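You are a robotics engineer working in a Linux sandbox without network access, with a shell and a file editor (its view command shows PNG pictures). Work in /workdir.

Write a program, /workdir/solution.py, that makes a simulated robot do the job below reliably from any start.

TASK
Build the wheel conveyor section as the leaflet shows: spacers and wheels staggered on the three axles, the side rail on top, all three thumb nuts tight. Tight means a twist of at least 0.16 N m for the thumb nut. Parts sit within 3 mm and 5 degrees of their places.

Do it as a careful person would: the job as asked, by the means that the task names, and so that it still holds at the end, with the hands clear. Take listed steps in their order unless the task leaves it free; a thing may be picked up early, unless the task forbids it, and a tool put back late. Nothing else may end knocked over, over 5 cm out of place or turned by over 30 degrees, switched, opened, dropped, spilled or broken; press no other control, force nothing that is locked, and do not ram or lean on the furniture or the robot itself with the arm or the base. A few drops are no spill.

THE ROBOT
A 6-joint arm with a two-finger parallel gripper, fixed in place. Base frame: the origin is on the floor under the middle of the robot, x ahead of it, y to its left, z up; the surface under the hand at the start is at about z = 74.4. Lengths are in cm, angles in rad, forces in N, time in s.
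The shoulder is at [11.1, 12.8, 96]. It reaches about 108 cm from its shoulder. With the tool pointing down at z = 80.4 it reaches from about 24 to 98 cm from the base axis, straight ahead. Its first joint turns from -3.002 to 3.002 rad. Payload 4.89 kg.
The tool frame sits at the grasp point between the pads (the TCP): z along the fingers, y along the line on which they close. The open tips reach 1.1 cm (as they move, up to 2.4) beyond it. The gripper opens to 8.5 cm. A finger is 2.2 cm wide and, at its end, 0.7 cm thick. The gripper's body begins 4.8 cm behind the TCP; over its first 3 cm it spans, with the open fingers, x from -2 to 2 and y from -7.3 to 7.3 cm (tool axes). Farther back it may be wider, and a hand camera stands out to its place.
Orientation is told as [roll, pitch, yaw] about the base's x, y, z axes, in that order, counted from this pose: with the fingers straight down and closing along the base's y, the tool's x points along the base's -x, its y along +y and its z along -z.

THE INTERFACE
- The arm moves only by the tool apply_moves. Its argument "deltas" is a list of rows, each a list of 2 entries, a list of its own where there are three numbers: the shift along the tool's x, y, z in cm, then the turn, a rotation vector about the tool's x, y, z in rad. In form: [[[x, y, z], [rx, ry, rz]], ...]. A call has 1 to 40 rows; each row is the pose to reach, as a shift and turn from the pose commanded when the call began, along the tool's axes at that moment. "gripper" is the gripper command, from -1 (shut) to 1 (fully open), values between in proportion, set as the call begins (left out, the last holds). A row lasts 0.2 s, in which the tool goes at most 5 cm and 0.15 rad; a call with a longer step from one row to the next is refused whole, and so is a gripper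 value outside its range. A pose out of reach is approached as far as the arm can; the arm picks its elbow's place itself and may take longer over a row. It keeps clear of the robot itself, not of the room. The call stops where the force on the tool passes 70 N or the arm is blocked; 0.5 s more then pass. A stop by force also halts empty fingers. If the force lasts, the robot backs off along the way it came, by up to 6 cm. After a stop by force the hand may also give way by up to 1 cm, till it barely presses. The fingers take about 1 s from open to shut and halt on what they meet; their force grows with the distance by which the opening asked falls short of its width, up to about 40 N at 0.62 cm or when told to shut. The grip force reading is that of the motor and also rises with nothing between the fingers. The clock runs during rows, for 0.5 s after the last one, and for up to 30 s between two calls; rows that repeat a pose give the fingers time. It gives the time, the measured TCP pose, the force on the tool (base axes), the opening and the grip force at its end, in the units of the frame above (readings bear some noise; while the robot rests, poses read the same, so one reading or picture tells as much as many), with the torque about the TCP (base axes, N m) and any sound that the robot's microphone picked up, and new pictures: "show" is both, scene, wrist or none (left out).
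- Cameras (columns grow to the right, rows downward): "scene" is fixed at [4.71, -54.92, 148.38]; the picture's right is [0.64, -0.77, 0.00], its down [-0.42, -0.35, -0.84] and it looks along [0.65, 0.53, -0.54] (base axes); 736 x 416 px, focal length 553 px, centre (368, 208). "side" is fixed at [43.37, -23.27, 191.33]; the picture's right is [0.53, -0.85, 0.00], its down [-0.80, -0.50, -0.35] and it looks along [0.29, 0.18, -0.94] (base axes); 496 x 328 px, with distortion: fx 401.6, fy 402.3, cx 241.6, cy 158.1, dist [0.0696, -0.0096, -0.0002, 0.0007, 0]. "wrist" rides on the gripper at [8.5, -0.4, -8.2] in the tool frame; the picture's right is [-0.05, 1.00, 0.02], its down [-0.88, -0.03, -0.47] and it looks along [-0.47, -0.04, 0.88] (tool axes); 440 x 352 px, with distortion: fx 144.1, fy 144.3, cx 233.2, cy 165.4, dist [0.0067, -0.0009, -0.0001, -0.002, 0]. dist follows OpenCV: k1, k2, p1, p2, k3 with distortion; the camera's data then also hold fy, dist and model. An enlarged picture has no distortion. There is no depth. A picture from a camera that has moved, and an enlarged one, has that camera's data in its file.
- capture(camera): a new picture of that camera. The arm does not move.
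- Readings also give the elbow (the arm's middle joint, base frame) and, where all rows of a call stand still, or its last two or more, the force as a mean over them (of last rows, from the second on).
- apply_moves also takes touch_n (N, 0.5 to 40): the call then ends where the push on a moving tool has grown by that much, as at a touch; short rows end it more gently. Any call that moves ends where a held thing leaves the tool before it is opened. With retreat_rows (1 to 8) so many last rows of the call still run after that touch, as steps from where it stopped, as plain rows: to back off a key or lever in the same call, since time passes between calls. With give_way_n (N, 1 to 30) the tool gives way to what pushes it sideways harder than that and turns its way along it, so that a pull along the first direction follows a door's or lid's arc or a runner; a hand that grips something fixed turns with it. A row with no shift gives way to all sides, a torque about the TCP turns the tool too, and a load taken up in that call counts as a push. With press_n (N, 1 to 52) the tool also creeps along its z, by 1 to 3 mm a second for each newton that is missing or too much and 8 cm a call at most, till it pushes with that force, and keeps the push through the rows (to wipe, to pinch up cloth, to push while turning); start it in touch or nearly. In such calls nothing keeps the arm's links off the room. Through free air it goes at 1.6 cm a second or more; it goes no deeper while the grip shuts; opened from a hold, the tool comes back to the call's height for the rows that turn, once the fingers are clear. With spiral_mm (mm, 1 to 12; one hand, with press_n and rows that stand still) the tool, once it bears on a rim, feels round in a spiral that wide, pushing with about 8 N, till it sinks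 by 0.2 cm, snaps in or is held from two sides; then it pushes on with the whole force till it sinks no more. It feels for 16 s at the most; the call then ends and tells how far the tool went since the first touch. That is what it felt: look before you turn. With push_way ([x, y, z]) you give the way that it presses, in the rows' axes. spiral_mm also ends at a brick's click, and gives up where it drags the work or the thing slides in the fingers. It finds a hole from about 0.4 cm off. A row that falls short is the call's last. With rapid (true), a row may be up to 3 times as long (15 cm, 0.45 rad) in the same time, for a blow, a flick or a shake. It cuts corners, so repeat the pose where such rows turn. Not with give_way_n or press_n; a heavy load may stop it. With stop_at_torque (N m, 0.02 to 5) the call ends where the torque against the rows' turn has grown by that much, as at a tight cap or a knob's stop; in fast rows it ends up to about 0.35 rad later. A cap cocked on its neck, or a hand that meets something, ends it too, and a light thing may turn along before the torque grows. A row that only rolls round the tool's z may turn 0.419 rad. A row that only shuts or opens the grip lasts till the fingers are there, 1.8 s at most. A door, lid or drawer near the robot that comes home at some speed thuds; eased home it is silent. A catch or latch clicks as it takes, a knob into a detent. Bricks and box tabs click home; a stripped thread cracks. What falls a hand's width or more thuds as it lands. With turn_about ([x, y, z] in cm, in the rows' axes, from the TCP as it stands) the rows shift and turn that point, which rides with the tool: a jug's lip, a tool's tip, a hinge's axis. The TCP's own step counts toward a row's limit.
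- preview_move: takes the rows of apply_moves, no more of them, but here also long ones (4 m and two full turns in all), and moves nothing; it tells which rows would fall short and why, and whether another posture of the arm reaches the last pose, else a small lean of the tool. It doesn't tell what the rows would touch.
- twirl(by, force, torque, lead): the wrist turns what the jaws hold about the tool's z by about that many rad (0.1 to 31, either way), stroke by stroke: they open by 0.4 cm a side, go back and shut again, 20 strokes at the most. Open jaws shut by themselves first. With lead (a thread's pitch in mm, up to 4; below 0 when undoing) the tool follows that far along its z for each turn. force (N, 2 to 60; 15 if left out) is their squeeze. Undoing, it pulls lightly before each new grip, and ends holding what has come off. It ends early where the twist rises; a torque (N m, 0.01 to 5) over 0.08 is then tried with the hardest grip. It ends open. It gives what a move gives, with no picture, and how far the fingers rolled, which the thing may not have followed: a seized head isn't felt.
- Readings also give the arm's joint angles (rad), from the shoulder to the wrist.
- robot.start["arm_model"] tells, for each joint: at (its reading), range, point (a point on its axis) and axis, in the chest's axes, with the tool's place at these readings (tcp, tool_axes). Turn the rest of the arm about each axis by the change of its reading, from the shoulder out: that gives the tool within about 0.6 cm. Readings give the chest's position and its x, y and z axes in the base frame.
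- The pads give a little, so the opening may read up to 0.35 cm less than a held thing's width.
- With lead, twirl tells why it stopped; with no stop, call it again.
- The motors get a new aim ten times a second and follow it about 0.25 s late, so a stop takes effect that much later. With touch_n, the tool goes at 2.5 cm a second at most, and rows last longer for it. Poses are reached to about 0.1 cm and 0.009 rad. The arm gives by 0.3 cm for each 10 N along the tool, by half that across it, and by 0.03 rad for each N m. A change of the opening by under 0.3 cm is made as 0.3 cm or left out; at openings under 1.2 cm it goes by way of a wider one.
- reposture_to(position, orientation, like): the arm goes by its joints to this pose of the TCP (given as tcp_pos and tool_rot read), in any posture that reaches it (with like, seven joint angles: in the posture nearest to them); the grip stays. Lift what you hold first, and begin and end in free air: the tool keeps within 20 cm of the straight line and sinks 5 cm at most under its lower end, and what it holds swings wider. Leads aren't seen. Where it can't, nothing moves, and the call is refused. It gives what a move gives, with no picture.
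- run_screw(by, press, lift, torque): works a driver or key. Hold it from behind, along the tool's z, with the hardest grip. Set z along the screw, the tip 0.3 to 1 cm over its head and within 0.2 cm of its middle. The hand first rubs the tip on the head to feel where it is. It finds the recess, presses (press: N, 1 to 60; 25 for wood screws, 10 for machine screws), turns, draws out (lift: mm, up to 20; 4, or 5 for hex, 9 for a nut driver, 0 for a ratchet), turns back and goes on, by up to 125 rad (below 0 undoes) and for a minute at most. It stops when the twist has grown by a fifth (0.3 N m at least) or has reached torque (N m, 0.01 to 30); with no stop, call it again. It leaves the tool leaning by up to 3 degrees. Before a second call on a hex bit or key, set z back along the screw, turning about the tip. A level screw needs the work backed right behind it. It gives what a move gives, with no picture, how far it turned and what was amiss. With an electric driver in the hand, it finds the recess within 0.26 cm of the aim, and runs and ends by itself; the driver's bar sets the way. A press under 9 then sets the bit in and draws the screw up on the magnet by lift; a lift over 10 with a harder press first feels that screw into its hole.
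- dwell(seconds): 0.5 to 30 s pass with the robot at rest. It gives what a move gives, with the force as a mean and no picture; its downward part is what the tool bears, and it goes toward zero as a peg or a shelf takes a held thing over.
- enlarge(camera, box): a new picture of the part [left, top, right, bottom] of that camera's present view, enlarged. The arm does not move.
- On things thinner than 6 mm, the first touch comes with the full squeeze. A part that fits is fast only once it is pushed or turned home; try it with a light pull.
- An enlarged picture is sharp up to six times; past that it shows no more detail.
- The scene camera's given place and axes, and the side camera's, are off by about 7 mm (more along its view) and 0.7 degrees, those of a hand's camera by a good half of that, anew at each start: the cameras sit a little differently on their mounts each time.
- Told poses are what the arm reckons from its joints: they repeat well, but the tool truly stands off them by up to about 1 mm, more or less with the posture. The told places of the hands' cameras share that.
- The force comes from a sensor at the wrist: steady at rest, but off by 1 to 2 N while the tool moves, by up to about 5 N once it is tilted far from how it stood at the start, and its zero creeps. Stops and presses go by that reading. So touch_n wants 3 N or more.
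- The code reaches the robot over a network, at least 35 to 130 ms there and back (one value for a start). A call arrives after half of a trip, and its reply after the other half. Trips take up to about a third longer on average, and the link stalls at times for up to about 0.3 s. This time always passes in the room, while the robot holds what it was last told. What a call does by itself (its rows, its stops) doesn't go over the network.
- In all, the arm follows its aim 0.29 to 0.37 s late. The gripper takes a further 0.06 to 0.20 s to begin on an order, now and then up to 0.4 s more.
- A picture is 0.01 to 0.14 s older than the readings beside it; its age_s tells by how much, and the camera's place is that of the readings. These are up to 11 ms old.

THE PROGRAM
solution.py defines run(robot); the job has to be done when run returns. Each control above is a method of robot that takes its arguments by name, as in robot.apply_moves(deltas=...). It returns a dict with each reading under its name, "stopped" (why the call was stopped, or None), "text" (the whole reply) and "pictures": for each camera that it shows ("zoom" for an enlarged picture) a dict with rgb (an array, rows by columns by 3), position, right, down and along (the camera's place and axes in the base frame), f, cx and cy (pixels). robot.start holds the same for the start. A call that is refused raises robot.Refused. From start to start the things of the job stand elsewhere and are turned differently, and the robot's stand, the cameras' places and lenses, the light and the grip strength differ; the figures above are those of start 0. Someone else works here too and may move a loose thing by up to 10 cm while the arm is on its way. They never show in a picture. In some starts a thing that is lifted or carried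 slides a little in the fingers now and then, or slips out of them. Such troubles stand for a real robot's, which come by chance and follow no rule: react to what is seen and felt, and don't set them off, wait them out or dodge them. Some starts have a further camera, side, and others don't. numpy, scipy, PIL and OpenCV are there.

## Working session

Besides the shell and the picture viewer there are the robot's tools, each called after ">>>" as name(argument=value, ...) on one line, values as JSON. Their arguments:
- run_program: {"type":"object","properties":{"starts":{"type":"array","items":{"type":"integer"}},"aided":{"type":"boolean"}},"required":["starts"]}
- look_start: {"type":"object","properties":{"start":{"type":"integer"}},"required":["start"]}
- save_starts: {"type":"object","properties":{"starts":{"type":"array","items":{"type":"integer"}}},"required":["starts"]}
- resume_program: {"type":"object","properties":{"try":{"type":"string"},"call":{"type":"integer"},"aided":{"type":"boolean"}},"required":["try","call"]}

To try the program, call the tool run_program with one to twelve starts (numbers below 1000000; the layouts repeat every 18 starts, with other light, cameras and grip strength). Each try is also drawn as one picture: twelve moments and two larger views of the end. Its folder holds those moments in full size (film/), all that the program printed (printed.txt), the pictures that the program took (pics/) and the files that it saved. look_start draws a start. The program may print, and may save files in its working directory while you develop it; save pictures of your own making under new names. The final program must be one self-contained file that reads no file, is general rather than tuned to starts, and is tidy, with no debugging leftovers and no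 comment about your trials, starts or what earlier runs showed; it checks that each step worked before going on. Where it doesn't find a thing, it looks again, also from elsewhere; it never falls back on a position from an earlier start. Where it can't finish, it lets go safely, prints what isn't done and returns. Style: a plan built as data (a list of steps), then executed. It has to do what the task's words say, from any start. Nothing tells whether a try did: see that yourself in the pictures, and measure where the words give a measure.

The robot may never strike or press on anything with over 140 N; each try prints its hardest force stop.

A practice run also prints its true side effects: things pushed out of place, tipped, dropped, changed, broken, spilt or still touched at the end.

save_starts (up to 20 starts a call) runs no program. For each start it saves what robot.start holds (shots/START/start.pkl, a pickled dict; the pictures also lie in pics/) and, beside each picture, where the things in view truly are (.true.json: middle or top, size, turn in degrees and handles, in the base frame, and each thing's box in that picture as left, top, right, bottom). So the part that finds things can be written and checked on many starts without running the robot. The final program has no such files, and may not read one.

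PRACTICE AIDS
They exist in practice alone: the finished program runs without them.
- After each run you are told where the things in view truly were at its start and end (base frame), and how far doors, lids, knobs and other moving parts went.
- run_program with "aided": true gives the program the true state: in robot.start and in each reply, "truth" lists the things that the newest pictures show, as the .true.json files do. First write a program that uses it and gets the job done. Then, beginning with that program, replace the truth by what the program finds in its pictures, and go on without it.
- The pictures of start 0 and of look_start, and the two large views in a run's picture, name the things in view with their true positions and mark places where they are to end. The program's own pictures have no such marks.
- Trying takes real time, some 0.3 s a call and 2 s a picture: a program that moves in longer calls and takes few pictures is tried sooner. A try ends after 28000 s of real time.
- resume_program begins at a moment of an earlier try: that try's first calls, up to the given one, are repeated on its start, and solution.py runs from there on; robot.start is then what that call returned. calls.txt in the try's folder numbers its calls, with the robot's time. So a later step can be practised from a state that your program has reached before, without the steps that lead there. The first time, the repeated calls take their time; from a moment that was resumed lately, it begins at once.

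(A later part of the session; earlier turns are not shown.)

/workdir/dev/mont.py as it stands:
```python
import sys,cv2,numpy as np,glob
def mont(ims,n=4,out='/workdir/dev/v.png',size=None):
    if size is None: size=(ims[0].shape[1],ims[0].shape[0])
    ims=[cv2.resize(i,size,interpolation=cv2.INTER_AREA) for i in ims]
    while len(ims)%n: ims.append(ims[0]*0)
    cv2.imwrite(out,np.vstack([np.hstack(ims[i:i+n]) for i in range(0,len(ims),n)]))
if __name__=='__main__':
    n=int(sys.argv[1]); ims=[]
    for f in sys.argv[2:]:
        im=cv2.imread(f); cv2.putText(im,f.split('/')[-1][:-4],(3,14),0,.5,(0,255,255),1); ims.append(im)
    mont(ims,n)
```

>>> run_program(starts=[100,101,102,103,104,105,106,107,108,109,110,111])

```text
start 100: the program ran to its end; ended at 1272 s after 542 calls; force stops 0; side effects: none; picture: runs/024_start100/film.png
truly, at the start (base frame, cm): short spacer middle [29.5, 55.0, 74.8], turned 22.0 degrees; skate wheel middle [42.0, 6.5, 74.9], turned 142.0 degrees; long spacer middle [66.3, 10.4, 76.0], turned 55.0 degrees; skate wheel middle [73.5, 59.0, 74.9], turned 13.0 degrees; long spacer middle [58.1, -13.1, 76.0], turned 53.0 degrees; long spacer middle [65.2, 3.4, 76.0], turned 67.0 degrees; skate wheel middle [57.3, 4.7, 74.9], turned -44.0 degrees; long spacer middle [67.6, 24.3, 76.0], turned -82.0 degrees; skate wheel middle [72.7, 7.8, 74.9], turned -140.0 degrees; short spacer middle [59.5, -1.4, 74.8], turned 88.0 degrees; short spacer middle [45.7, 28.9, 74.8], turned -130.0 degrees; skate wheel middle [64.5, 38.1, 74.9], turned -68.0 degrees; long spacer middle [64.1, -8.0, 76.0], turned 162.0 degrees; skate wheel middle [47.9, 77.8, 74.9], turned 53.0 degrees; long spacer middle [71.1, 33.3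, 76.0], turned -131.0 degrees; side rail middle [61.9, 60.0, 74.7], turned -92.0 degrees
truly, at the end (base frame, cm): short spacer middle [55.5, 27.5, 88.0], turned 25.0 degrees; skate wheel middle [55.3, 34.7, 79.1], turned 139.0 degrees; long spacer middle [55.8, 20.1, 81.7], turned 9.0 degrees; skate wheel middle [55.5, 27.5, 86.6], turned 17.0 degrees; long spacer middle [55.3, 34.8, 86.9], turned 54.0 degrees; long spacer middle [55.3, 34.8, 81.7], turned 73.0 degrees; skate wheel middle [55.5, 27.4, 81.4], turned -1.0 degrees; long spacer middle [55.6, 27.5, 78.8], turned -61.0 degrees; skate wheel middle [55.8, 20.1, 84.3], turned -137.0 degrees; short spacer middle [55.3, 34.7, 77.7], turned 29.0 degrees; short spacer middle [55.8, 20.2, 77.7], turned -128.0 degrees; skate wheel middle [55.8, 20.1, 79.1], turned -51.0 degrees; long spacer middle [55.8, 20.2, 86.9], turned 159.0 degrees; skate wheel middle [55.3, 34.8, 84.3], turned 49.0 degrees; long spacer middle [55.5, 27.5, 84.0], turned -130.0 degrees; side rail middle [55.6, 27.4, 89.3], turned -88.0 degrees
The conveyor section is built and its thumb nuts are tight.

start 101: the program ran to its end; ended at 1418 s after 606 calls; force stops 0; side effects: none; picture: runs/024_start101/film.png
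truly, at the start (base frame, cm): short spacer middle [39.0, -43.8, 73.9], turned -53.0 degrees; skate wheel middle [42.4, -77.6, 74.0], turned 159.0 degrees; long spacer middle [27.9, -74.0, 75.1], turned 153.0 degrees; skate wheel middle [36.7, -39.0, 74.0], turned -128.0 degrees; long spacer middle [16.3, -56.1, 75.1], turned 114.0 degrees; long spacer middle [53.5, -71.1, 75.1], turned -122.0 degrees; skate wheel middle [21.8, -87.7, 74.0], turned -60.0 degrees; long spacer middle [0.0, -65.5, 75.1], turned -115.0 degrees; skate wheel middle [53.6, -64.9, 74.0], turned 22.0 degrees; short spacer middle [41.5, -72.2, 73.9], turned -47.0 degrees; short spacer middle [9.6, -67.5, 73.9], turned -154.0 degrees; skate wheel middle [74.3, -14.9, 74.0], turned -162.0 degrees; long spacer middle [37.9, -54.8, 75.1], turned -5.0 degrees; skate wheel middle [58.8, -36.8, 74.0], turned -76.0 degrees; long spacer middle [10.9, -71.6, 75.1], turned 71.0 degrees; side rail middle [64.6, -51.2, 73.8], turned -118.0 degrees
truly, at the end (base frame, cm): short spacer middle [50.4, -50.8, 77.0], turned -21.0 degrees; skate wheel middle [50.4, -50.8, 78.6], turned 154.0 degrees; long spacer middle [39.5, -62.5, 81.4], turned 80.0 degrees; skate wheel middle [39.5, -62.5, 84.3], turned -127.0 degrees; long spacer middle [50.4, -50.8, 81.4], turned 115.0 degrees; long spacer middle [44.9, -56.6, 84.0], turned -109.0 degrees; skate wheel middle [44.9, -56.6, 86.8], turned -88.0 degrees; long spacer middle [50.4, -50.8, 87.1], turned -111.0 degrees; skate wheel middle [39.4, -62.5, 78.6], turned 86.0 degrees; short spacer middle [39.4, -62.4, 77.0], turned -19.0 degrees; short spacer middle [44.9, -56.7, 88.4], turned -157.0 degrees; skate wheel middle [50.4, -50.8, 84.3], turned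 -161.0 degrees; long spacer middle [44.9, -56.6, 78.3], turned -18.0 degrees; skate wheel middle [44.9, -56.7, 81.1], turned -25.0 degrees; long spacer middle [39.5, -62.5, 87.1], turned 68.0 degrees; side rail middle [44.9, -56.7, 89.7], turned 47.0 degrees
set a thumb nut on the left axle: the fingers didn't close on the thumb nut
The conveyor section is built and its thumb nuts are tight.

start 102: the program ran to its end; ended at 1279 s after 575 calls; force stops 0; side effects: none; picture: runs/024_start102/film.png
truly, at the start (base frame, cm): short spacer middle [73.5, 40.9, 75.1], turned -78.0 degrees; skate wheel middle [55.6, 48.9, 75.2], turned 112.0 degrees; long spacer middle [48.9, 56.0, 76.2], turned -104.0 degrees; skate wheel middle [41.1, 61.3, 75.2], turned 147.0 degrees; long spacer middle [49.9, 48.0, 76.2], turned 177.0 degrees; long spacer middle [58.2, 12.5, 76.2], turned 9.0 degrees; skate wheel middle [56.6, 7.9, 75.2], turned -41.0 degrees; long spacer middle [67.1, 56.0, 76.2], turned -40.0 degrees; skate wheel middle [31.6, 41.1, 75.2], turned 25.0 degrees; short spacer middle [54.6, 20.1, 75.1], turned 59.0 degrees; short spacer middle [79.1, 15.8, 75.1], turned 85.0 degrees; skate wheel middle [7.3, 60.6, 75.2], turned 51.0 degrees; long spacer middle [68.1, 0.4, 76.2], turned -143.0 degrees; skate wheel middle [66.5, 25.0, 75.2], turned -22.0 degrees; long spacer middle [71.6, 9.5, 76.2], turned 45.0 degrees; side rail middle [25.9, 73.2, 75.0], turned -87.0 degrees
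truly, at the end (base frame, cm): short spacer middle [40.2, 47.9, 77.9], turned -71.0 degrees; skate wheel middle [51.5, 39.1, 79.3], turned 67.0 degrees; long spacer middle [51.4, 39.1, 81.8], turned -71.0 degrees; skate wheel middle [45.9, 43.5, 81.5], turned 149.0 degrees; long spacer middle [45.8, 43.5, 79.0], turned -180.0 degrees; long spacer middle [40.2, 47.9, 81.8], turned -25.0 degrees; skate wheel middle [45.8, 43.5, 86.6], turned -42.0 degrees; long spacer middle [45.8, 43.5, 84.1], turned -34.0 degrees; skate wheel middle [51.5, 39.1, 84.3], turned 67.0 degrees; short spacer middle [51.4, 39.1, 77.9], turned 69.0 degrees; short spacer middle [45.8, 43.6, 88.0], turned 80.0 degrees; skate wheel middle [40.2, 48.0, 84.3], turned 50.0 degrees; long spacer middle [40.2, 47.9, 86.9], turned -148.0 degrees; skate wheel middle [40.2, 47.9, 79.3], turned -26.0 degrees; long spacer middle [51.5, 39.1, 86.9], turned 43.0 degrees; side rail middle [45.9, 43.5, 89.2], turned -38.0 degrees
put a wheel on the middle axle (layer 2): the fingers didn't close on the wheel
The conveyor section is built and its thumb nuts are tight.

start 103: the program ran to its end; ended at 1365 s after 581 calls; force stops 0; side effects: none; picture: runs/024_start103/film.png
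truly, at the start (base frame, cm): short spacer middle [62.3, 59.5, 75.4], turned 82.0 degrees; skate wheel middle [18.7, 74.2, 75.5], turned -136.0 degrees; long spacer middle [52.2, 30.2, 76.7], turned -70.0 degrees; skate wheel middle [47.8, 38.1, 75.5], turned -137.0 degrees; long spacer middle [76.2, 48.7, 76.7], turned 75.0 degrees; long spacer middle [66.7, 42.5, 76.7], turned 101.0 degrees; skate wheel middle [30.8, 78.6, 75.5], turned -121.0 degrees; long spacer middle [73.5, 7.8, 76.7], turned -34.0 degrees; skate wheel middle [57.9, 63.1, 75.5], turned 41.0 degrees; short spacer middle [70.6, 42.6, 75.4], turned -110.0 degrees; short spacer middle [88.1, 32.3, 75.4], turned -43.0 degrees; skate wheel middle [34.6, 43.2, 75.5], turned -155.0 degrees; long spacer middle [70.7, 37.5, 76.7], turned 64.0 degrees; skate wheel middle [40.0, 26.2, 75.5], turned -48.0 degrees; long spacer middle [68.2, 14.4, 76.7], turned -60.0 degrees; side rail middle [44.0, 75.7, 75.3], turned 142.0 degrees
truly, at the end (base frame, cm): short spacer middle [45.6, 55.9, 78.6], turned 157.0 degrees; skate wheel middle [45.6, 55.8, 86.0], turned -135.0 degrees; long spacer middle [56.2, 43.5, 83.1], turned -76.0 degrees; skate wheel middle [56.1, 43.5, 80.2], turned -166.0 degrees; long spacer middle [45.6, 55.8, 83.1], turned 70.0 degrees; long spacer middle [50.8, 49.6, 79.9], turned 137.0 degrees; skate wheel middle [56.2, 43.5, 86.0], turned -123.0 degrees; long spacer middle [45.5, 55.9, 88.8], turned -32.0 degrees; skate wheel middle [50.9, 49.8, 82.8], turned 71.0 degrees; short spacer middle [56.2, 43.5, 78.6], turned -116.0 degrees; short spacer middle [50.8, 49.8, 90.1], turned -42.0 degrees; skate wheel middle [45.6, 55.9, 80.2], turned -153.0 degrees; long spacer middle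 [50.9, 49.7, 85.6], turned 62.0 degrees; skate wheel middle [50.9, 49.7, 88.5], turned -47.0 degrees; long spacer middle [56.2, 43.5, 88.8], turned -64.0 degrees; side rail middle [50.9, 49.7, 91.5], turned -49.0 degrees
put a short spacer on the left axle (layer 1): the short spacer doesn't lie as it seemed to
put a wheel on the right axle (layer 4): the fingers didn't close on the wheel
put a short spacer on the middle axle (layer 5): the short spacer doesn't lie as it seemed to
The conveyor section is built and its thumb nuts are tight.

start 104: the program ran to its end; ended at 1378 s after 564 calls; force stops 0; side effects: none; picture: runs/024_start104/film.png
truly, at the start (base frame, cm): short spacer middle [51.5, 7.7, 75.2], turned -104.0 degrees; skate wheel middle [38.9, 21.4, 75.3], turned 116.0 degrees; long spacer middle [46.6, 27.1, 76.4], turned 124.0 degrees; skate wheel middle [53.5, 18.0, 75.3], turned 5.0 degrees; long spacer middle [44.1, 6.6, 76.4], turned 173.0 degrees; long spacer middle [78.2, -2.0, 76.4], turned 50.0 degrees; skate wheel middle [22.9, 59.3, 75.3], turned 143.0 degrees; long spacer middle [75.4, 37.8, 76.4], turned 14.0 degrees; skate wheel middle [20.0, 48.3, 75.3], turned -113.0 degrees; short spacer middle [68.9, 28.4, 75.2], turned 147.0 degrees; short spacer middle [59.0, 5.0, 75.2], turned 112.0 degrees; skate wheel middle [17.6, 65.1, 75.3], turned -6.0 degrees; long spacer middle [82.9, 29.8, 76.4], turned -11.0 degrees; skate wheel middle [49.1, -8.2, 75.3], turned 99.0 degrees; long spacer middle [72.3, 20.4, 76.4], turned -101.0 degrees; side rail middle [37.4, 62.9, 75.1], turned -19.0 degrees
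truly, at the end (base frame, cm): skate wheel middle [49.6, 33.9, 82.5], turned 118.0 degrees; long spacer middle [49.5, 34.0, 79.6], turned 120.0 degrees; skate wheel middle [55.1, 28.0, 79.9], turned 4.0 degrees; long spacer middle [44.1, 39.9, 82.8], turned 171.0 degrees; long spacer middle [44.0, 39.9, 88.6], turned 52.0 degrees; skate wheel middle [55.0, 28.0, 85.7], turned 97.0 degrees; long spacer middle [49.6, 34.0, 85.4], turned 20.0 degrees; skate wheel middle [44.0, 39.9, 80.0], turned -113.0 degrees; short spacer middle [55.1, 28.0, 78.3], turned 165.0 degrees; short spacer middle [49.5, 34.0, 89.8], turned 110.0 degrees; skate wheel middle [49.6, 33.9, 88.3], turned -5.0 degrees; long spacer middle [55.1, 28.0, 88.5], turned -11.0 degrees; skate wheel middle [44.1, 39.9, 85.7], turned 100.0 degrees; long spacer middle [55.1, 28.0, 82.8], turned -106.0 degrees; side rail middle [49.6, 33.9, 91.2], turned 132.0 degrees; thumb nut middle [49.5, 34.0, 93.0], turned -60.0 degrees
put a short spacer on the right axle (layer 1): the short spacer doesn't lie as it seemed to
The conveyor section is built and its thumb nuts are tight.

start 105: the program ran to its end; ended at 1418 s after 591 calls; force stops 0; side effects: none; picture: runs/024_start105/film.png
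truly, at the start (base frame, cm): short spacer middle [68.2, 44.8, 74.5], turned 64.0 degrees; skate wheel middle [55.6, 59.8, 74.6], turned -36.0 degrees; long spacer middle [16.3, 53.1, 75.8], turned -98.0 degrees; skate wheel middle [32.2, 23.2, 74.6], turned 20.0 degrees; long spacer middle [35.6, 40.2, 75.8], turned 69.0 degrees; long spacer middle [72.6, 29.6, 75.8], turned 171.0 degrees; skate wheel middle [11.1, 62.3, 74.6], turned 171.0 degrees; long spacer middle [65.1, 52.1, 75.8], turned 29.0 degrees; skate wheel middle [43.0, 68.9, 74.6], turned -101.0 degrees; short spacer middle [31.4, 35.5, 74.5], turned 1.0 degrees; short spacer middle [44.3, 58.7, 74.5], turned 80.0 degrees; skate wheel middle [31.4, 73.5, 74.6], turned -95.0 degrees; long spacer middle [59.9, 37.7, 75.8], turned 40.0 degrees; skate wheel middle [-2.3, 86.8, 74.6], turned -70.0 degrees; long spacer middle [48.8, 7.7, 75.8], turned -110.0 degrees; side rail middle [18.6, 90.5, 74.4], turned 95.0 degrees
truly, at the end (base frame, cm): short spacer middle [37.0, 57.1, 89.0], turned 69.0 degrees; skate wheel middle [30.8, 62.2, 79.2], turned -33.0 degrees; long spacer middle [43.1, 51.9, 82.1], turned -131.0 degrees; skate wheel middle [37.0, 57.1, 87.4], turned 20.0 degrees; long spacer middle [37.0, 57.1, 78.9], turned 78.0 degrees; long spacer middle [43.0, 51.9, 87.7], turned 161.0 degrees; skate wheel middle [43.1, 51.9, 84.9], turned 171.0 degrees; long spacer middle [30.9, 62.1, 82.1], turned 27.0 degrees; skate wheel middle [37.0, 57.0, 81.8], turned -102.0 degrees; short spacer middle [30.9, 62.2, 77.7], turned -6.0 degrees; short spacer middle [43.1, 51.9, 77.7], turned 39.0 degrees; skate wheel middle [43.1, 51.9, 79.2], turned -91.0 degrees; long spacer middle [37.0, 57.1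, 84.6], turned 25.0 degrees; skate wheel middle [30.8, 62.2, 84.9], turned -71.0 degrees; long spacer middle [30.9, 62.2, 87.7], turned -107.0 degrees; side rail middle [37.1, 57.0, 90.3], turned 140.0 degrees
put a short spacer on the right axle (layer 1): the short spacer doesn't lie as it seemed to
The conveyor section is built and its thumb nuts are tight.

start 106: the program ran to its end; ended at 1481 s after 606 calls; force stops 0; side effects: none; picture: runs/024_start106/film.png
truly, at the start (base frame, cm): short spacer middle [96.4, -5.9, 74.5], turned 8.0 degrees; skate wheel middle [45.5, 50.3, 74.6], turned 163.0 degrees; long spacer middle [86.2, 14.4, 75.7], turned 19.0 degrees; skate wheel middle [90.9, 11.8, 74.6], turned -76.0 degrees; long spacer middle [88.9, -11.5, 75.7], turned -147.0 degrees; long spacer middle [73.5, -8.1, 75.7], turned -20.0 degrees; skate wheel middle [22.5, 23.4, 74.6], turned -165.0 degrees; long spacer middle [82.7, -4.3, 75.7], turned 45.0 degrees; skate wheel middle [70.1, 32.2, 74.6], turned 48.0 degrees; short spacer middle [98.9, -10.1, 74.5], turned -121.0 degrees; short spacer middle [48.4, 10.1, 74.5], turned 139.0 degrees; skate wheel middle [96.4, -17.8, 74.6], turned 35.0 degrees; long spacer middle [68.0, 4.2, 75.7], turned 70.0 degrees; skate wheel middle [32.0, 40.4, 74.6], turned -26.0 degrees; long spacer middle [95.9, 15.2, 75.7], turned -90.0 degrees; side rail middle [53.4, 42.3, 74.4], turned -140.0 degrees
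truly, at the end (base frame, cm): short spacer middle [75.0, 14.2, 77.5], turned -39.0 degrees; skate wheel middle [63.5, 24.7, 79.1], turned 161.0 degrees; long spacer middle [69.2, 19.4, 78.8], turned -57.0 degrees; skate wheel middle [69.3, 19.4, 81.5], turned -78.0 degrees; long spacer middle [63.4, 24.6, 87.4], turned -152.0 degrees; long spacer middle [75.1, 14.2, 87.4], turned -19.0 degrees; skate wheel middle [63.4, 24.7, 84.6], turned -165.0 degrees; long spacer middle [69.3, 19.5, 84.3], turned 66.0 degrees; skate wheel middle [75.1, 14.2, 79.1], turned 77.0 degrees; short spacer middle [69.3, 19.5, 88.6], turned -74.0 degrees; short spacer middle [63.4, 24.7, 77.5], turned 129.0 degrees; skate wheel middle [69.3, 19.4, 87.1], turned 64.0 degrees; long spacer middle [75.1, 14.2, 81.8], turned 68.0 degrees; skate wheel middle [75.1, 14.2, 84.6], turned -27.0 degrees; long spacer middle [63.4, 24.7, 81.8], turned -90.0 degrees; side rail middle [69.3, 19.4, 89.9], turned -42.0 degrees
put a short spacer on the right axle (layer 1): the fingers didn't close on the short spacer
The conveyor section is built and its thumb nuts are tight.

start 107: the program ran to its end; ended at 1426 s after 615 calls; force stops 0; side effects: none; picture: runs/024_start107/film.png
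truly, at the start (base frame, cm): short spacer middle [16.0, 61.5, 73.7], turned -144.0 degrees; skate wheel middle [53.2, 62.6, 73.8], turned 13.0 degrees; long spacer middle [43.4, 73.7, 74.9], turned -65.0 degrees; skate wheel middle [29.6, 59.1, 73.8], turned -91.0 degrees; long spacer middle [32.6, 74.2, 74.9], turned -73.0 degrees; long spacer middle [41.7, 59.6, 74.9], turned 105.0 degrees; skate wheel middle [-26.2, 85.8, 73.8], turned -180.0 degrees; long spacer middle [52.2, 53.7, 74.9], turned -53.0 degrees; skate wheel middle [57.8, 43.6, 73.8], turned 79.0 degrees; short spacer middle [-7.7, 93.8, 73.7], turned 127.0 degrees; short spacer middle [-23.2, 60.6, 73.7], turned 92.0 degrees; skate wheel middle [38.9, 69.4, 73.8], turned 95.0 degrees; long spacer middle [46.9, 65.9, 74.9], turned -172.0 degrees; skate wheel middle [-6.5, 64.6, 73.8], turned 23.0 degrees; long spacer middle [66.7, 76.6, 74.9], turned -168.0 degrees; side rail middle [-13.4, 76.0, 73.6], turned 9.0 degrees
truly, at the end (base frame, cm): skate wheel middle [21.4, 70.7, 83.2], turned 15.0 degrees; long spacer middle [21.4, 70.7, 80.6], turned -74.0 degrees; skate wheel middle [14.1, 70.8, 80.3], turned -91.0 degrees; long spacer middle [14.1, 70.8, 77.7], turned -73.0 degrees; long spacer middle [14.1, 70.8, 82.9], turned 118.0 degrees; skate wheel middle [14.1, 70.9, 85.5], turned -180.0 degrees; long spacer middle [21.4, 70.7, 85.8], turned -159.0 degrees; skate wheel middle [6.8, 71.0, 83.2], turned 72.0 degrees; short spacer middle [6.8, 71.1, 76.6], turned -177.0 degrees; short spacer middle [14.1, 70.8, 86.9], turned 93.0 degrees; skate wheel middle [6.8, 71.1, 78.0], turned 159.0 degrees; long spacer middle [6.7, 71.1, 80.6], turned -156.0 degrees; skate wheel middle [21.4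, 70.7, 78.0], turned 13.0 degrees; long spacer middle [6.8, 71.0, 85.8], turned -139.0 degrees; side rail middle [14.1, 70.8, 88.2], turned 179.0 degrees; thumb nut middle [21.4, 70.7, 89.8], turned 120.0 degrees
put a long spacer on the right axle (layer 5): stopped in row 13: the held thing left the tool
The conveyor section is built and its thumb nuts are tight.

start 108: the program ran to its end; ended at 1421 s after 618 calls; force stops 0; side effects: none; picture: runs/024_start108/film.png
truly, at the start (base frame, cm): short spacer middle [47.8, -8.2, 75.1], turned -64.0 degrees; skate wheel middle [72.4, -14.2, 75.2], turned 131.0 degrees; long spacer middle [80.2, -14.0, 76.3], turned 65.0 degrees; skate wheel middle [66.6, -5.0, 75.2], turned -138.0 degrees; long spacer middle [86.8, -16.0, 76.3], turned 146.0 degrees; long spacer middle [73.2, -22.8, 76.3], turned 98.0 degrees; skate wheel middle [76.9, 34.8, 75.2], turned -94.0 degrees; long spacer middle [85.3, 11.9, 76.3], turned -8.0 degrees; skate wheel middle [86.6, -34.3, 75.2], turned -83.0 degrees; short spacer middle [84.6, -27.0, 75.1], turned -67.0 degrees; short spacer middle [69.3, 32.7, 75.1], turned -163.0 degrees; skate wheel middle [73.1, 26.0, 75.2], turned -108.0 degrees; long spacer middle [72.3, -27.1, 76.3], turned 175.0 degrees; skate wheel middle [86.7, -1.1, 75.2], turned 71.0 degrees; long spacer middle [57.0, -11.1, 76.3], turned 59.0 degrees; side rail middle [91.0, 32.2, 75.0], turned 74.0 degrees
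truly, at the end (base frame, cm): short spacer middle [79.4, 6.0, 88.5], turned 123.0 degrees; skate wheel middle [79.4, 6.1, 81.8], turned 86.0 degrees; long spacer middle [78.9, -1.4, 82.1], turned 103.0 degrees; skate wheel middle [78.9, -1.4, 84.7], turned -140.0 degrees; long spacer middle [79.5, 6.1, 84.4], turned 152.0 degrees; long spacer middle [80.0, 13.5, 82.1], turned 17.0 degrees; skate wheel middle [79.4, 6.0, 87.1], turned -93.0 degrees; long spacer middle [79.5, 6.0, 79.2], turned -34.0 degrees; skate wheel middle [80.1, 13.5, 84.7], turned -81.0 degrees; short spacer middle [80.0, 13.4, 78.0], turned -83.0 degrees; short spacer middle [79.0, -1.4, 78.0], turned -147.0 degrees; skate wheel middle [80.0, 13.4, 79.5], turned -111.0 degrees; long spacer middle [80.0, 13.5, 87.4], turned 156.0 degrees; skate wheel middle [78.9, -1.4, 79.5], turned -122.0 degrees; long spacer middle [78.9, -1.4, 87.4], turned 63.0 degrees; side rail middle [79.5, 6.0, 89.8], turned 86.0 degrees
put a short spacer on the right axle (layer 1): the short spacer doesn't lie as it seemed to
put a short spacer on the left axle (layer 1): the short spacer doesn't lie as it seemed to
put a short spacer on the middle axle (layer 5): the short spacer is not on the axle
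put a long spacer on the left axle (layer 5): stopped in row 14: the held thing left the tool
The conveyor section is built and its thumb nuts are tight.

start 109: the program ran to its end; ended at 1553 s after 835 calls; force stops 0; side effects: none; picture: runs/024_start109/film.png
truly, at the start (base frame, cm): short spacer middle [72.3, -38.9, 74.1], turned -64.0 degrees; skate wheel middle [55.9, 3.3, 74.2], turned -108.0 degrees; long spacer middle [66.9, -28.8, 75.4], turned -147.0 degrees; skate wheel middle [55.7, 12.8, 74.2], turned 168.0 degrees; long spacer middle [74.7, 8.0, 75.4], turned 168.0 degrees; long spacer middle [41.4, -4.8, 75.4], turned 22.0 degrees; skate wheel middle [60.7, -41.0, 74.2], turned -128.0 degrees; long spacer middle [66.7, -23.1, 75.4], turned 85.0 degrees; skate wheel middle [77.5, -3.5, 74.2], turned 172.0 degrees; short spacer middle [63.6, -36.5, 74.1], turned 47.0 degrees; short spacer middle [79.1, -41.0, 74.1], turned 31.0 degrees; skate wheel middle [53.9, 40.1, 74.2], turned 67.0 degrees; long spacer middle [50.8, -43.2, 75.4], turned -100.0 degrees; skate wheel middle [79.2, 26.3, 74.2], turned -121.0 degrees; long spacer middle [51.7, -9.0, 75.4], turned -110.0 degrees; side rail middle [82.2, 42.1, 74.0], turned 46.0 degrees
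truly, at the end (base frame, cm): short spacer middle [67.5, 5.2, 88.6], turned -16.0 degrees; skate wheel middle [66.5, 13.1, 78.8], turned -108.0 degrees; long spacer middle [66.5, 13.2, 81.7], turned -173.0 degrees; skate wheel middle [67.5, 5.2, 81.4], turned 171.0 degrees; long spacer middle [67.5, 5.2, 78.5], turned -5.0 degrees; long spacer middle [68.4, -2.8, 87.4], turned 25.0 degrees; skate wheel middle [66.5, 13.2, 84.5], turned -129.0 degrees; long spacer middle [68.4, -2.8, 81.7], turned 39.0 degrees; skate wheel middle [68.4, -2.7, 78.8], turned 158.0 degrees; short spacer middle [68.4, -2.7, 77.3], turned -2.0 degrees; short spacer middle [66.5, 13.2, 77.3], turned 12.0 degrees; skate wheel middle [67.5, 5.2, 87.0], turned 66.0 degrees; long spacer middle [66.5, 13.1, 87.4], turned -104.0 degrees; skate wheel middle [68.4, -2.8, 84.5], turned -125.0 degrees; long spacer middle [67.5, 5.1, 84.2], turned -100.0 degrees; side rail middle [67.5, 5.2, 90.0], turned 97.0 degrees
put a short spacer on the left axle (layer 1): the short spacer doesn't lie as it seemed to
put a short spacer on the left axle (layer 1): stopped in row 15: the held thing left the tool
set a thumb nut on the middle axle: stopped in row 12: the held thing left the tool
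set a thumb nut on the left axle: no thumb nut lies where it can be taken
set a thumb nut on the left axle: no thumb nut lies where it can be taken
set a thumb nut on the left axle: no thumb nut lies where it can be taken
Not done: set a thumb nut on the left axle; tighten the left thumb nut; check the whole section

start 110: the program ran to its end; ended at 1476 s after 594 calls; force stops 0; side effects: none; picture: runs/024_start110/film.png
truly, at the start (base frame, cm): short spacer middle [3.2, 69.9, 75.0], turned -90.0 degrees; skate wheel middle [50.0, 64.1, 75.1], turned -129.0 degrees; long spacer middle [64.4, 51.0, 76.2], turned -149.0 degrees; skate wheel middle [79.3, 25.8, 75.1], turned 146.0 degrees; long spacer middle [35.9, 44.0, 76.2], turned 172.0 degrees; long spacer middle [66.9, 24.7, 76.2], turned -92.0 degrees; skate wheel middle [70.9, 48.8, 75.1], turned 87.0 degrees; long spacer middle [59.1, 59.0, 76.2], turned -36.0 degrees; skate wheel middle [0.7, 78.7, 75.1], turned 39.0 degrees; short spacer middle [64.4, 54.6, 75.0], turned 155.0 degrees; short spacer middle [53.1, 69.1, 75.0], turned -26.0 degrees; skate wheel middle [22.6, 68.0, 75.1], turned 46.0 degrees; long spacer middle [53.2, 35.5, 76.2], turned 151.0 degrees; skate wheel middle [41.5, 82.3, 75.1], turned -129.0 degrees; long spacer middle [58.8, 51.7, 76.2], turned -170.0 degrees; side rail middle [23.3, 82.5, 74.9], turned 162.0 degrees
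truly, at the end (base frame, cm): short spacer middle [47.6, 52.1, 88.8], turned -91.0 degrees; skate wheel middle [53.6, 47.3, 79.5], turned -99.0 degrees; long spacer middle [47.6, 52.1, 84.6], turned -152.0 degrees; skate wheel middle [47.6, 52.1, 87.3], turned 147.0 degrees; long spacer middle [53.6, 47.3, 87.6], turned 170.0 degrees; long spacer middle [41.7, 57.0, 87.6], turned -93.0 degrees; skate wheel middle [47.6, 52.1, 81.9], turned 117.0 degrees; long spacer middle [41.7, 56.9, 82.2], turned -119.0 degrees; skate wheel middle [41.7, 56.9, 84.9], turned 38.0 degrees; short spacer middle [53.5, 47.3, 78.0], turned 120.0 degrees; short spacer middle [41.6, 57.0, 78.0], turned -23.0 degrees; skate wheel middle [41.6, 56.9, 79.5], turned 44.0 degrees; long spacer middle [53.6, 47.3, 82.2], turned 154.0 degrees; skate wheel middle [53.6, 47.3, 84.9], turned -129.0 degrees; long spacer middle [47.6, 52.1, 79.2], turned 174.0 degrees; side rail middle [47.6, 52.1, 90.1], turned -39.0 degrees
The conveyor section is built and its thumb nuts are tight.

start 111: the program ran to its end; ended at 465 s after 651 calls; force stops 0; side effects: none; picture: runs/024_start111/film.png
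truly, at the start (base frame, cm): short spacer middle [64.6, -50.0, 74.4], turned -137.0 degrees; skate wheel middle [94.6, -39.7, 74.5], turned 112.0 degrees; long spacer middle [43.4, -19.3, 75.6], turned -5.0 degrees; skate wheel middle [62.3, 35.1, 74.5], turned 164.0 degrees; long spacer middle [69.1, -40.7, 75.6], turned 76.0 degrees; long spacer middle [60.8, -50.5, 75.6], turned 176.0 degrees; skate wheel middle [60.7, -68.3, 74.5], turned 65.0 degrees; long spacer middle [79.0, -51.5, 75.6], turned 124.0 degrees; skate wheel middle [61.0, -2.0, 74.5], turned 40.0 degrees; short spacer middle [52.4, -9.6, 74.4], turned -117.0 degrees; short spacer middle [63.3, -22.6, 74.4], turned -25.0 degrees; skate wheel middle [52.1, -36.4, 74.5], turned 38.0 degrees; long spacer middle [48.4, -33.7, 75.6], turned 28.0 degrees; skate wheel middle [58.1, 20.4, 74.5], turned -167.0 degrees; long spacer middle [74.7, -45.4, 75.6], turned 125.0 degrees; side rail middle [67.5, 4.7, 74.3], turned 176.0 degrees
truly, at the end (base frame, cm): short spacer middle [64.6, -50.0, 74.4], turned -137.0 degrees; skate wheel middle [94.6, -39.7, 74.5], turned 112.0 degrees; long spacer middle [43.4, -19.3, 75.6], turned -5.0 degrees; skate wheel middle [62.3, 35.1, 74.5], turned 164.0 degrees; long spacer middle [69.1, -40.7, 75.6], turned 76.0 degrees; long spacer middle [60.8, -50.5, 75.6], turned 176.0 degrees; skate wheel middle [60.7, -68.3, 74.5], turned 65.0 degrees; long spacer middle [79.0, -51.5, 75.6], turned 124.0 degrees; skate wheel middle [61.0, -2.0, 74.5], turned 40.0 degrees; short spacer middle [52.4, -9.6, 74.4], turned -117.0 degrees; short spacer middle [63.3, -22.6, 74.4], turned -25.0 degrees; skate wheel middle [52.1, -36.4, 74.5], turned 38.0 degrees; long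 spacer middle [48.4, -33.7, 75.6], turned 28.0 degrees; skate wheel middle [58.1, 20.4, 74.5], turned -167.0 degrees; long spacer middle [74.7, -45.4, 75.6], turned 125.0 degrees; side rail middle [67.5, 4.7, 74.3], turned 176.0 degrees
calibrate the hand camera: the views of the wheels don't agree
calibrate the hand camera: the views of the wheels don't agree
calibrate the hand camera: the views of the wheels don't agree
calibrate the hand camera: the views of the wheels don't agree
calibrate the hand camera: the views of the wheels don't agree
calibrate the hand camera: the views of the wheels don't agree
calibrate the hand camera: the views of the wheels don't agree
calibrate the hand camera: the views of the wheels don't agree
calibrate the hand camera: the views of the wheels don't agree
calibrate the hand camera: the views of the wheels don't agree
calibrate the hand camera: the views of the wheels don't agree
calibrate the hand camera: the views of the wheels don't agree
Not done: calibrate the hand camera; measure the axles; find the parts; put a short spacer on the right axle (layer 1); put a long spacer on the middle axle (layer 1); put a short spacer on the left axle (layer 1); put a wheel on the right axle (layer 2); put a wheel on the middle axle (layer 2); put a wheel on the left axle (layer 2); put a long spacer on the right axle (layer 3); put a long spacer on the middle axle (layer 3); put a long spacer on the left axle (layer 3); put a wheel on the right axle (layer 4); put a wheel on the middle axle (layer 4); put a wheel on the left axle (layer 4); put a long spacer on the right axle (layer 5); put a short spacer on the middle axle (layer 5); put a long spacer on the left axle (layer 5); put the side rail on top; set a thumb nut on the right axle; tighten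 the right thumb nut; set a thumb nut on the middle axle; tighten the middle thumb nut; set a thumb nut on the left axle; tighten the left thumb nut; check the whole section
```

View /workdir/runs/024_start109/film.png

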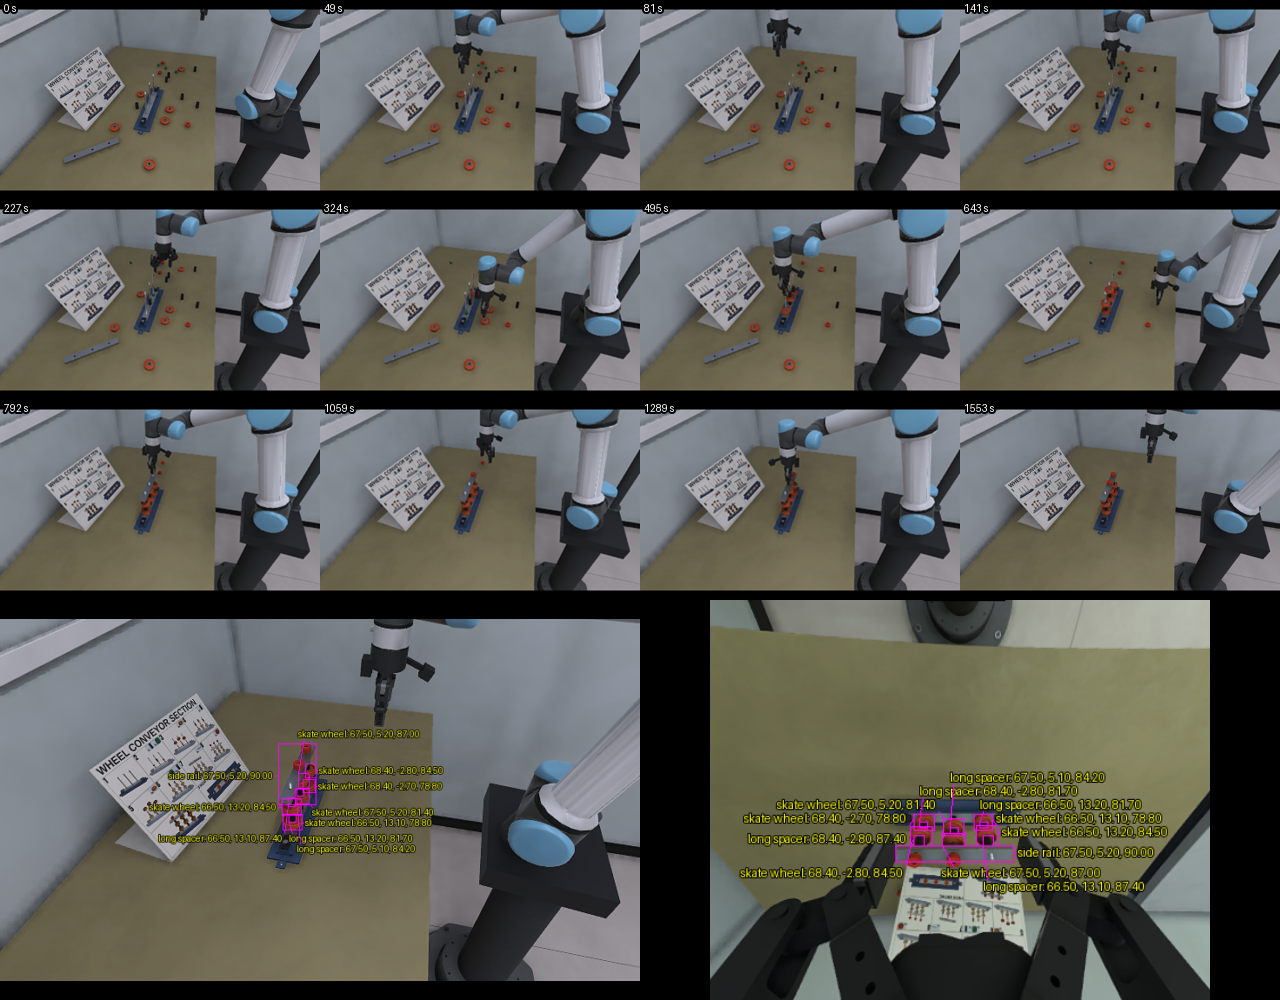

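```bash
cd /workdir && ls runs/024_start111/pics | head -80 | tr '\n' ' '; head -70 runs/024_start111/calls.txt | cut -c1-140; cat dev/log.py
```

```text
000_scene.json 000_scene.png 000_side.json 000_side.png 000_wrist.json 000_wrist.png 001_wrist.json 001_wrist.png 003_zoom.json 003_zoom.png 006_zoom.json 006_zoom.png 019_zoom.json 019_zoom.png 021_zoom.json 021_zoom.png 022_zoom.json 022_zoom.png 023_zoom.json 023_zoom.png 024_zoom.json 024_zoom.png 025_zoom.json 025_zoom.png 026_zoom.json 026_zoom.png 029_zoom.json 029_zoom.png 030_zoom.json 030_zoom.png 031_zoom.json 031_zoom.png 032_zoom.json 032_zoom.png 033_zoom.json 033_zoom.png 034_zoom.json 034_zoom.png 036_zoom.json 036_zoom.png 037_zoom.json 037_zoom.png 038_zoom.json 038_zoom.png 039_zoom.json 039_zoom.png 042_zoom.json 042_zoom.png 043_zoom.json 043_zoom.png 044_zoom.json 044_zoom.png 045_zoom.json 045_zoom.png 047_zoom.json 047_zoom.png 048_zoom.json 048_zoom.png 049_zoom.json 049_zoom.png 050_zoom.json 050_zoom.png 053_zoom.json 053_zoom.png 054_zoom.json 054_zoom.png 055_zoom.json 055_zoom.png 057_zoom.json 057_zoom.png 058_zoom.json 058_zoom.png 059_zoom.json 059_zoom.png 060_zoom.json 060_zoom.png 061_zoom.json 061_zoom.png 063_zoom.json 063_zoom.png 1 0.1 s capture
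2 4.1 s apply_moves
3 4.2 s enlarge
4 6.6 s apply_moves
5 6.7 s enlarge
6 8.8 s apply_moves
7 12.3 s apply_moves
8 17.6 s apply_moves
9 18.5 s apply_moves
10 22.4 s apply_moves
11 24.2 s apply_moves
12 26.3 s apply_moves
13 30.2 s apply_moves
14 30.3 s enlarge
15 32.8 s apply_moves
16 32.9 s enlarge
17 33.0 s enlarge
18 33.2 s enlarge
19 33.5 s enlarge
20 33.7 s enlarge
21 34.0 s enlarge
22 36.6 s apply_moves
23 36.7 s enlarge
24 36.8 s enlarge
25 36.9 s enlarge
26 37.0 s enlarge
27 37.3 s enlarge
28 37.5 s enlarge
29 40.0 s apply_moves
30 40.1 s enlarge
31 40.2 s enlarge
32 40.3 s enlarge
33 40.4 s enlarge
34 42.7 s apply_moves
35 42.8 s enlarge
36 42.9 s enlarge
37 43.0 s enlarge
38 43.0 s enlarge
39 47.2 s apply_moves
40 47.2 s enlarge
41 47.3 s enlarge
42 47.4 s enlarge
43 47.5 s enlarge
44 51.8 s apply_moves
45 51.9 s enlarge
46 52.0 s enlarge
47 52.1 s enlarge
48 56.1 s apply_moves
49 56.2 s enlarge
50 56.3 s enlarge
51 56.4 s enlarge
52 56.5 s enlarge
53 56.8 s enlarge
54 57.1 s enlarge
55 61.2 s apply_moves
56 61.3 s enlarge
57 61.4 s enlarge
58 61.5 s enlarge
59 61.6 s enlarge
60 63.9 s apply_moves
61 64.0 s enlarge
62 64.0 s enlarge
63 64.1 s enlarge
64 64.2 s enlarge
65 64.6 s enlarge
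66 64.9 s enlarge
67 66.1 s apply_moves
68 69.0 s apply_moves
69 69.1 s enlarge
70 69.2 s enlarge
# ---- dev hook: logging
import pickle, time, traceback, builtins
np.set_printoptions(precision=2, suppress=True, linewidth=250, legacy='1.25')
_MAXPIC = 600; _out = open('log.txt', 'w'); _rec = []; _t = [0.0]; _npic = [0]; _F = [None]
def L(*a): builtins.print('[%d p%d t%.0f]' % (len(_rec), _npic[0], _t[0]), *a, file=_out, flush=True)
def print(*a):
    L('PRINT', *a)
    if a[0][0] in 'NT': builtins.print(' '.join(a)[:70])
Solid.__repr__ = lambda s: '<%s %s ax%s s%.3f q%.2f>' % (s.kind, s.centre, s.axis, s.scale, s.quality)
_snaps = {}
def _freeze(x):
    if isinstance(x, Solid): return dict(_solid=1, kind=x.kind, centre=x.centre, axes=x.axes, scale=x.scale, quality=x.quality)
    if isinstance(x, list): return [_freeze(y) for y in x]
    if isinstance(x, dict): return {k: _freeze(y) for k, y in x.items()}
    return x.copy() if isinstance(x, np.ndarray) else x
class _Rob:
    def __init__(s, r): s._r = r; s.start = r.start; s.Refused = r.Refused
    def __getattr__(s, n):
        def call(**kw):
            r = getattr(s._r, n)(**kw)
            q = dict(r); q['pictures'] = {k: {a: b for a, b in p.items() if a != 'rgb'} for k, p in r.get('pictures', {}).items()}
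            _npic[0] += bool(q['pictures']); _rec.append((n, kw, q)); _t[0] = r.get('time_s', _t[0])
            if q['pictures'] and _F[0]: f = _F[0]; _snaps[len(_rec)] = _freeze(dict(bench=f.bench.__dict__, correction=f.arm.correction, held=f.held, wanted=dict(f.wanted)))
            if _npic[0] > _MAXPIC: raise RuntimeError('too many pictures')
            if n == 'twirl': L('   twirl', r['tcp_pos'], r['tool_rot'], r['width'], r['text'].split('\n')[-3:])
            elif r.get('stopped'): L('   stop', r['stopped'][:50], r['tcp_pos'], r['ft_force'], r['width'])
            if 'heard' in r['text']: L('   ', [l for l in r['text'].split('\n') if 'heard' in l])
            return r
        return call
def _wrap(cls, name, show):
    f = getattr(cls, name)
    def g(s, *a, **k):
        n = len(_rec); r = f(s, *a, **k); L(' ', name, show(s, a, r, len(_rec) - n)); return r
    setattr(cls, name, g)
def _att(s, ax):
    t, y = s.arm.attitude(s.bench.origin, ax); return 'yaw %.2f tilt %.2f' % (y - s.bench.facing, norm(t))
_wrap(Scout, 'find_fixture', lambda s, a, r, n: (s.bench.origin, round(s.bench.facing, 3), s.bench.tints))
_wrap(Scout, 'touch_table', lambda s, a, r, n: s.bench.table)
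_wrap(Scout, 'calibrate', lambda s, a, r, n: (s.arm.correction * [1, 1, 1, 1e3, 1e3, 1e3], s.bench.scale))
_wrap(Scout, 'measure_axles', lambda s, a, r, n: ([(x.top, round(x.quality, 2)) for x in s.bench.axles], s.bench.scale, [round((x.top[2] - s.bench.table) / s.bench.scale, 2) for x in s.bench.axles]))
_wrap(Scout, 'find_leaflet', lambda s, a, r, n: (n, [((l.centre - l.axes[:, 1] * l.half[1] - s.bench.origin) @ s.bench.axes, l.scale) for l in s.bench.leaflet]))
_wrap(Scout, 'look_around', lambda s, a, r, n: (dict(s.missing()), len(s.bench.loose), [p for p in s.bench.loose if p.quality < .8 or p.axis[2] < .9]))
_wrap(Fitter, 'choose', lambda s, a, r, n: (r[0], _att(s, r[1].axes), round(r[1].opening, 1)))
_wrap(Fitter, 'refit', lambda s, a, r, n: r[1])
_wrap(Scout, 'glance', lambda s, a, r, n: (dict(s.missing()), [p for p in s.bench.loose if p.quality < .8 or p.axis[2] < .9]))
_wrap(Fitter, 'take', lambda s, a, r, n: (s.held, s.arm.width))
_wrap(Fitter, 'check_grip', lambda s, a, r, n: (s.held, s.arm.width, _att(s, s.arm.axes)))
def _fd(s, a, r, n):
    b = s.held.out_of(*s.arm.pose).bottom; t = min((x.top for x in s.bench.axles), key=lambda t: norm(t - b))
    return n, r - a[0], b - t, s.arm.force
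_wrap(Fitter, 'feel_down', _fd)
_wrap(Fitter, 'on_axle', lambda s, a, r, n: (n, r and (r.centre - s.bench.place_of(*a).centre, round(r.quality, 2))))
_wrap(Planner, 'stroke', lambda s, a, r, n: r)
_co = carry_out
def carry_out(step, fitter):
    _F[0] = fitter; L('STEP', step.goal); return _co(step, fitter)
_run = run
def run(robot):
    t = time.time()
    try: _run(_Rob(robot))
    except Exception as e: L(traceback.format_exc()); builtins.print('EXCEPTION', repr(e))
    finally:
        L('END real %.0f cpu %.0f' % (time.time() - t, time.process_time()))
        if type(robot).__name__ != 'Replay': pickle.dump((robot.start, _rec, _snaps), open('rec.pkl', 'wb'))
```

```bash
cd /workdir && md5sum solution.py && cd dev && python3 mont.py 8 $(ls ../runs/024_start111/pics/*.png | sort -V | sed -n 5,60p) && cp v.png v2.png && python3 -c "
import cv2; im=cv2.imread('v2.png'); cv2.imwrite('v2.png',cv2.resize(im,None,fx=.55,fy=.55,interpolation=cv2.INTER_AREA))"; grep -n "twirl" ../runs/024_start109/calls.txt | cut -d: -f2 | tr '\n' ';'; ls ../runs/024_start109/pics/*.png | sort -V | tail -175 | xargs -n1 basename | cut -d_ -f1 | tr '\n' ' '
```

```text
0e1eb7c9c40dcb7d53787a5bc4851378  solution.py
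499 870.4 s twirl;507 950.8 s twirl;515 1004.1 s twirl;628 1209.2 s twirl;636 1289.2 s twirl;644 1351.5 s twirl;620 621 622 625 626 627 628 629 630 631 632 633 637 638 639 640 641 642 643 644 645 648 649 650 651 652 653 654 655 656 659 660 661 662 663 664 665 669 671 676 682 691 700 713 717 720 722 724 726 730 731 732 733 734 735 736 737 738 742 743 744 745 746 747 748 749 750 753 754 755 756 757 758 759 760 761 764 765 766 767 768 769 770 771 772 777 778 779 780 781 782 783 784 785 788 789 790 791 792 793 794 795 796 799 800 801 802 803 804 808 811 813 815 817 821 822 823 824 825 826 827 828 829 833 834 835 836 837 838 839 840 841 845 846 847 848 849 850 851 852 853 856 857 858 859 860 861 862 863 864 868 869 870 871 872 873 874 875 876 879 880 881 882 883 884 885 886 887 890 891 892 893 894 895 896 
```

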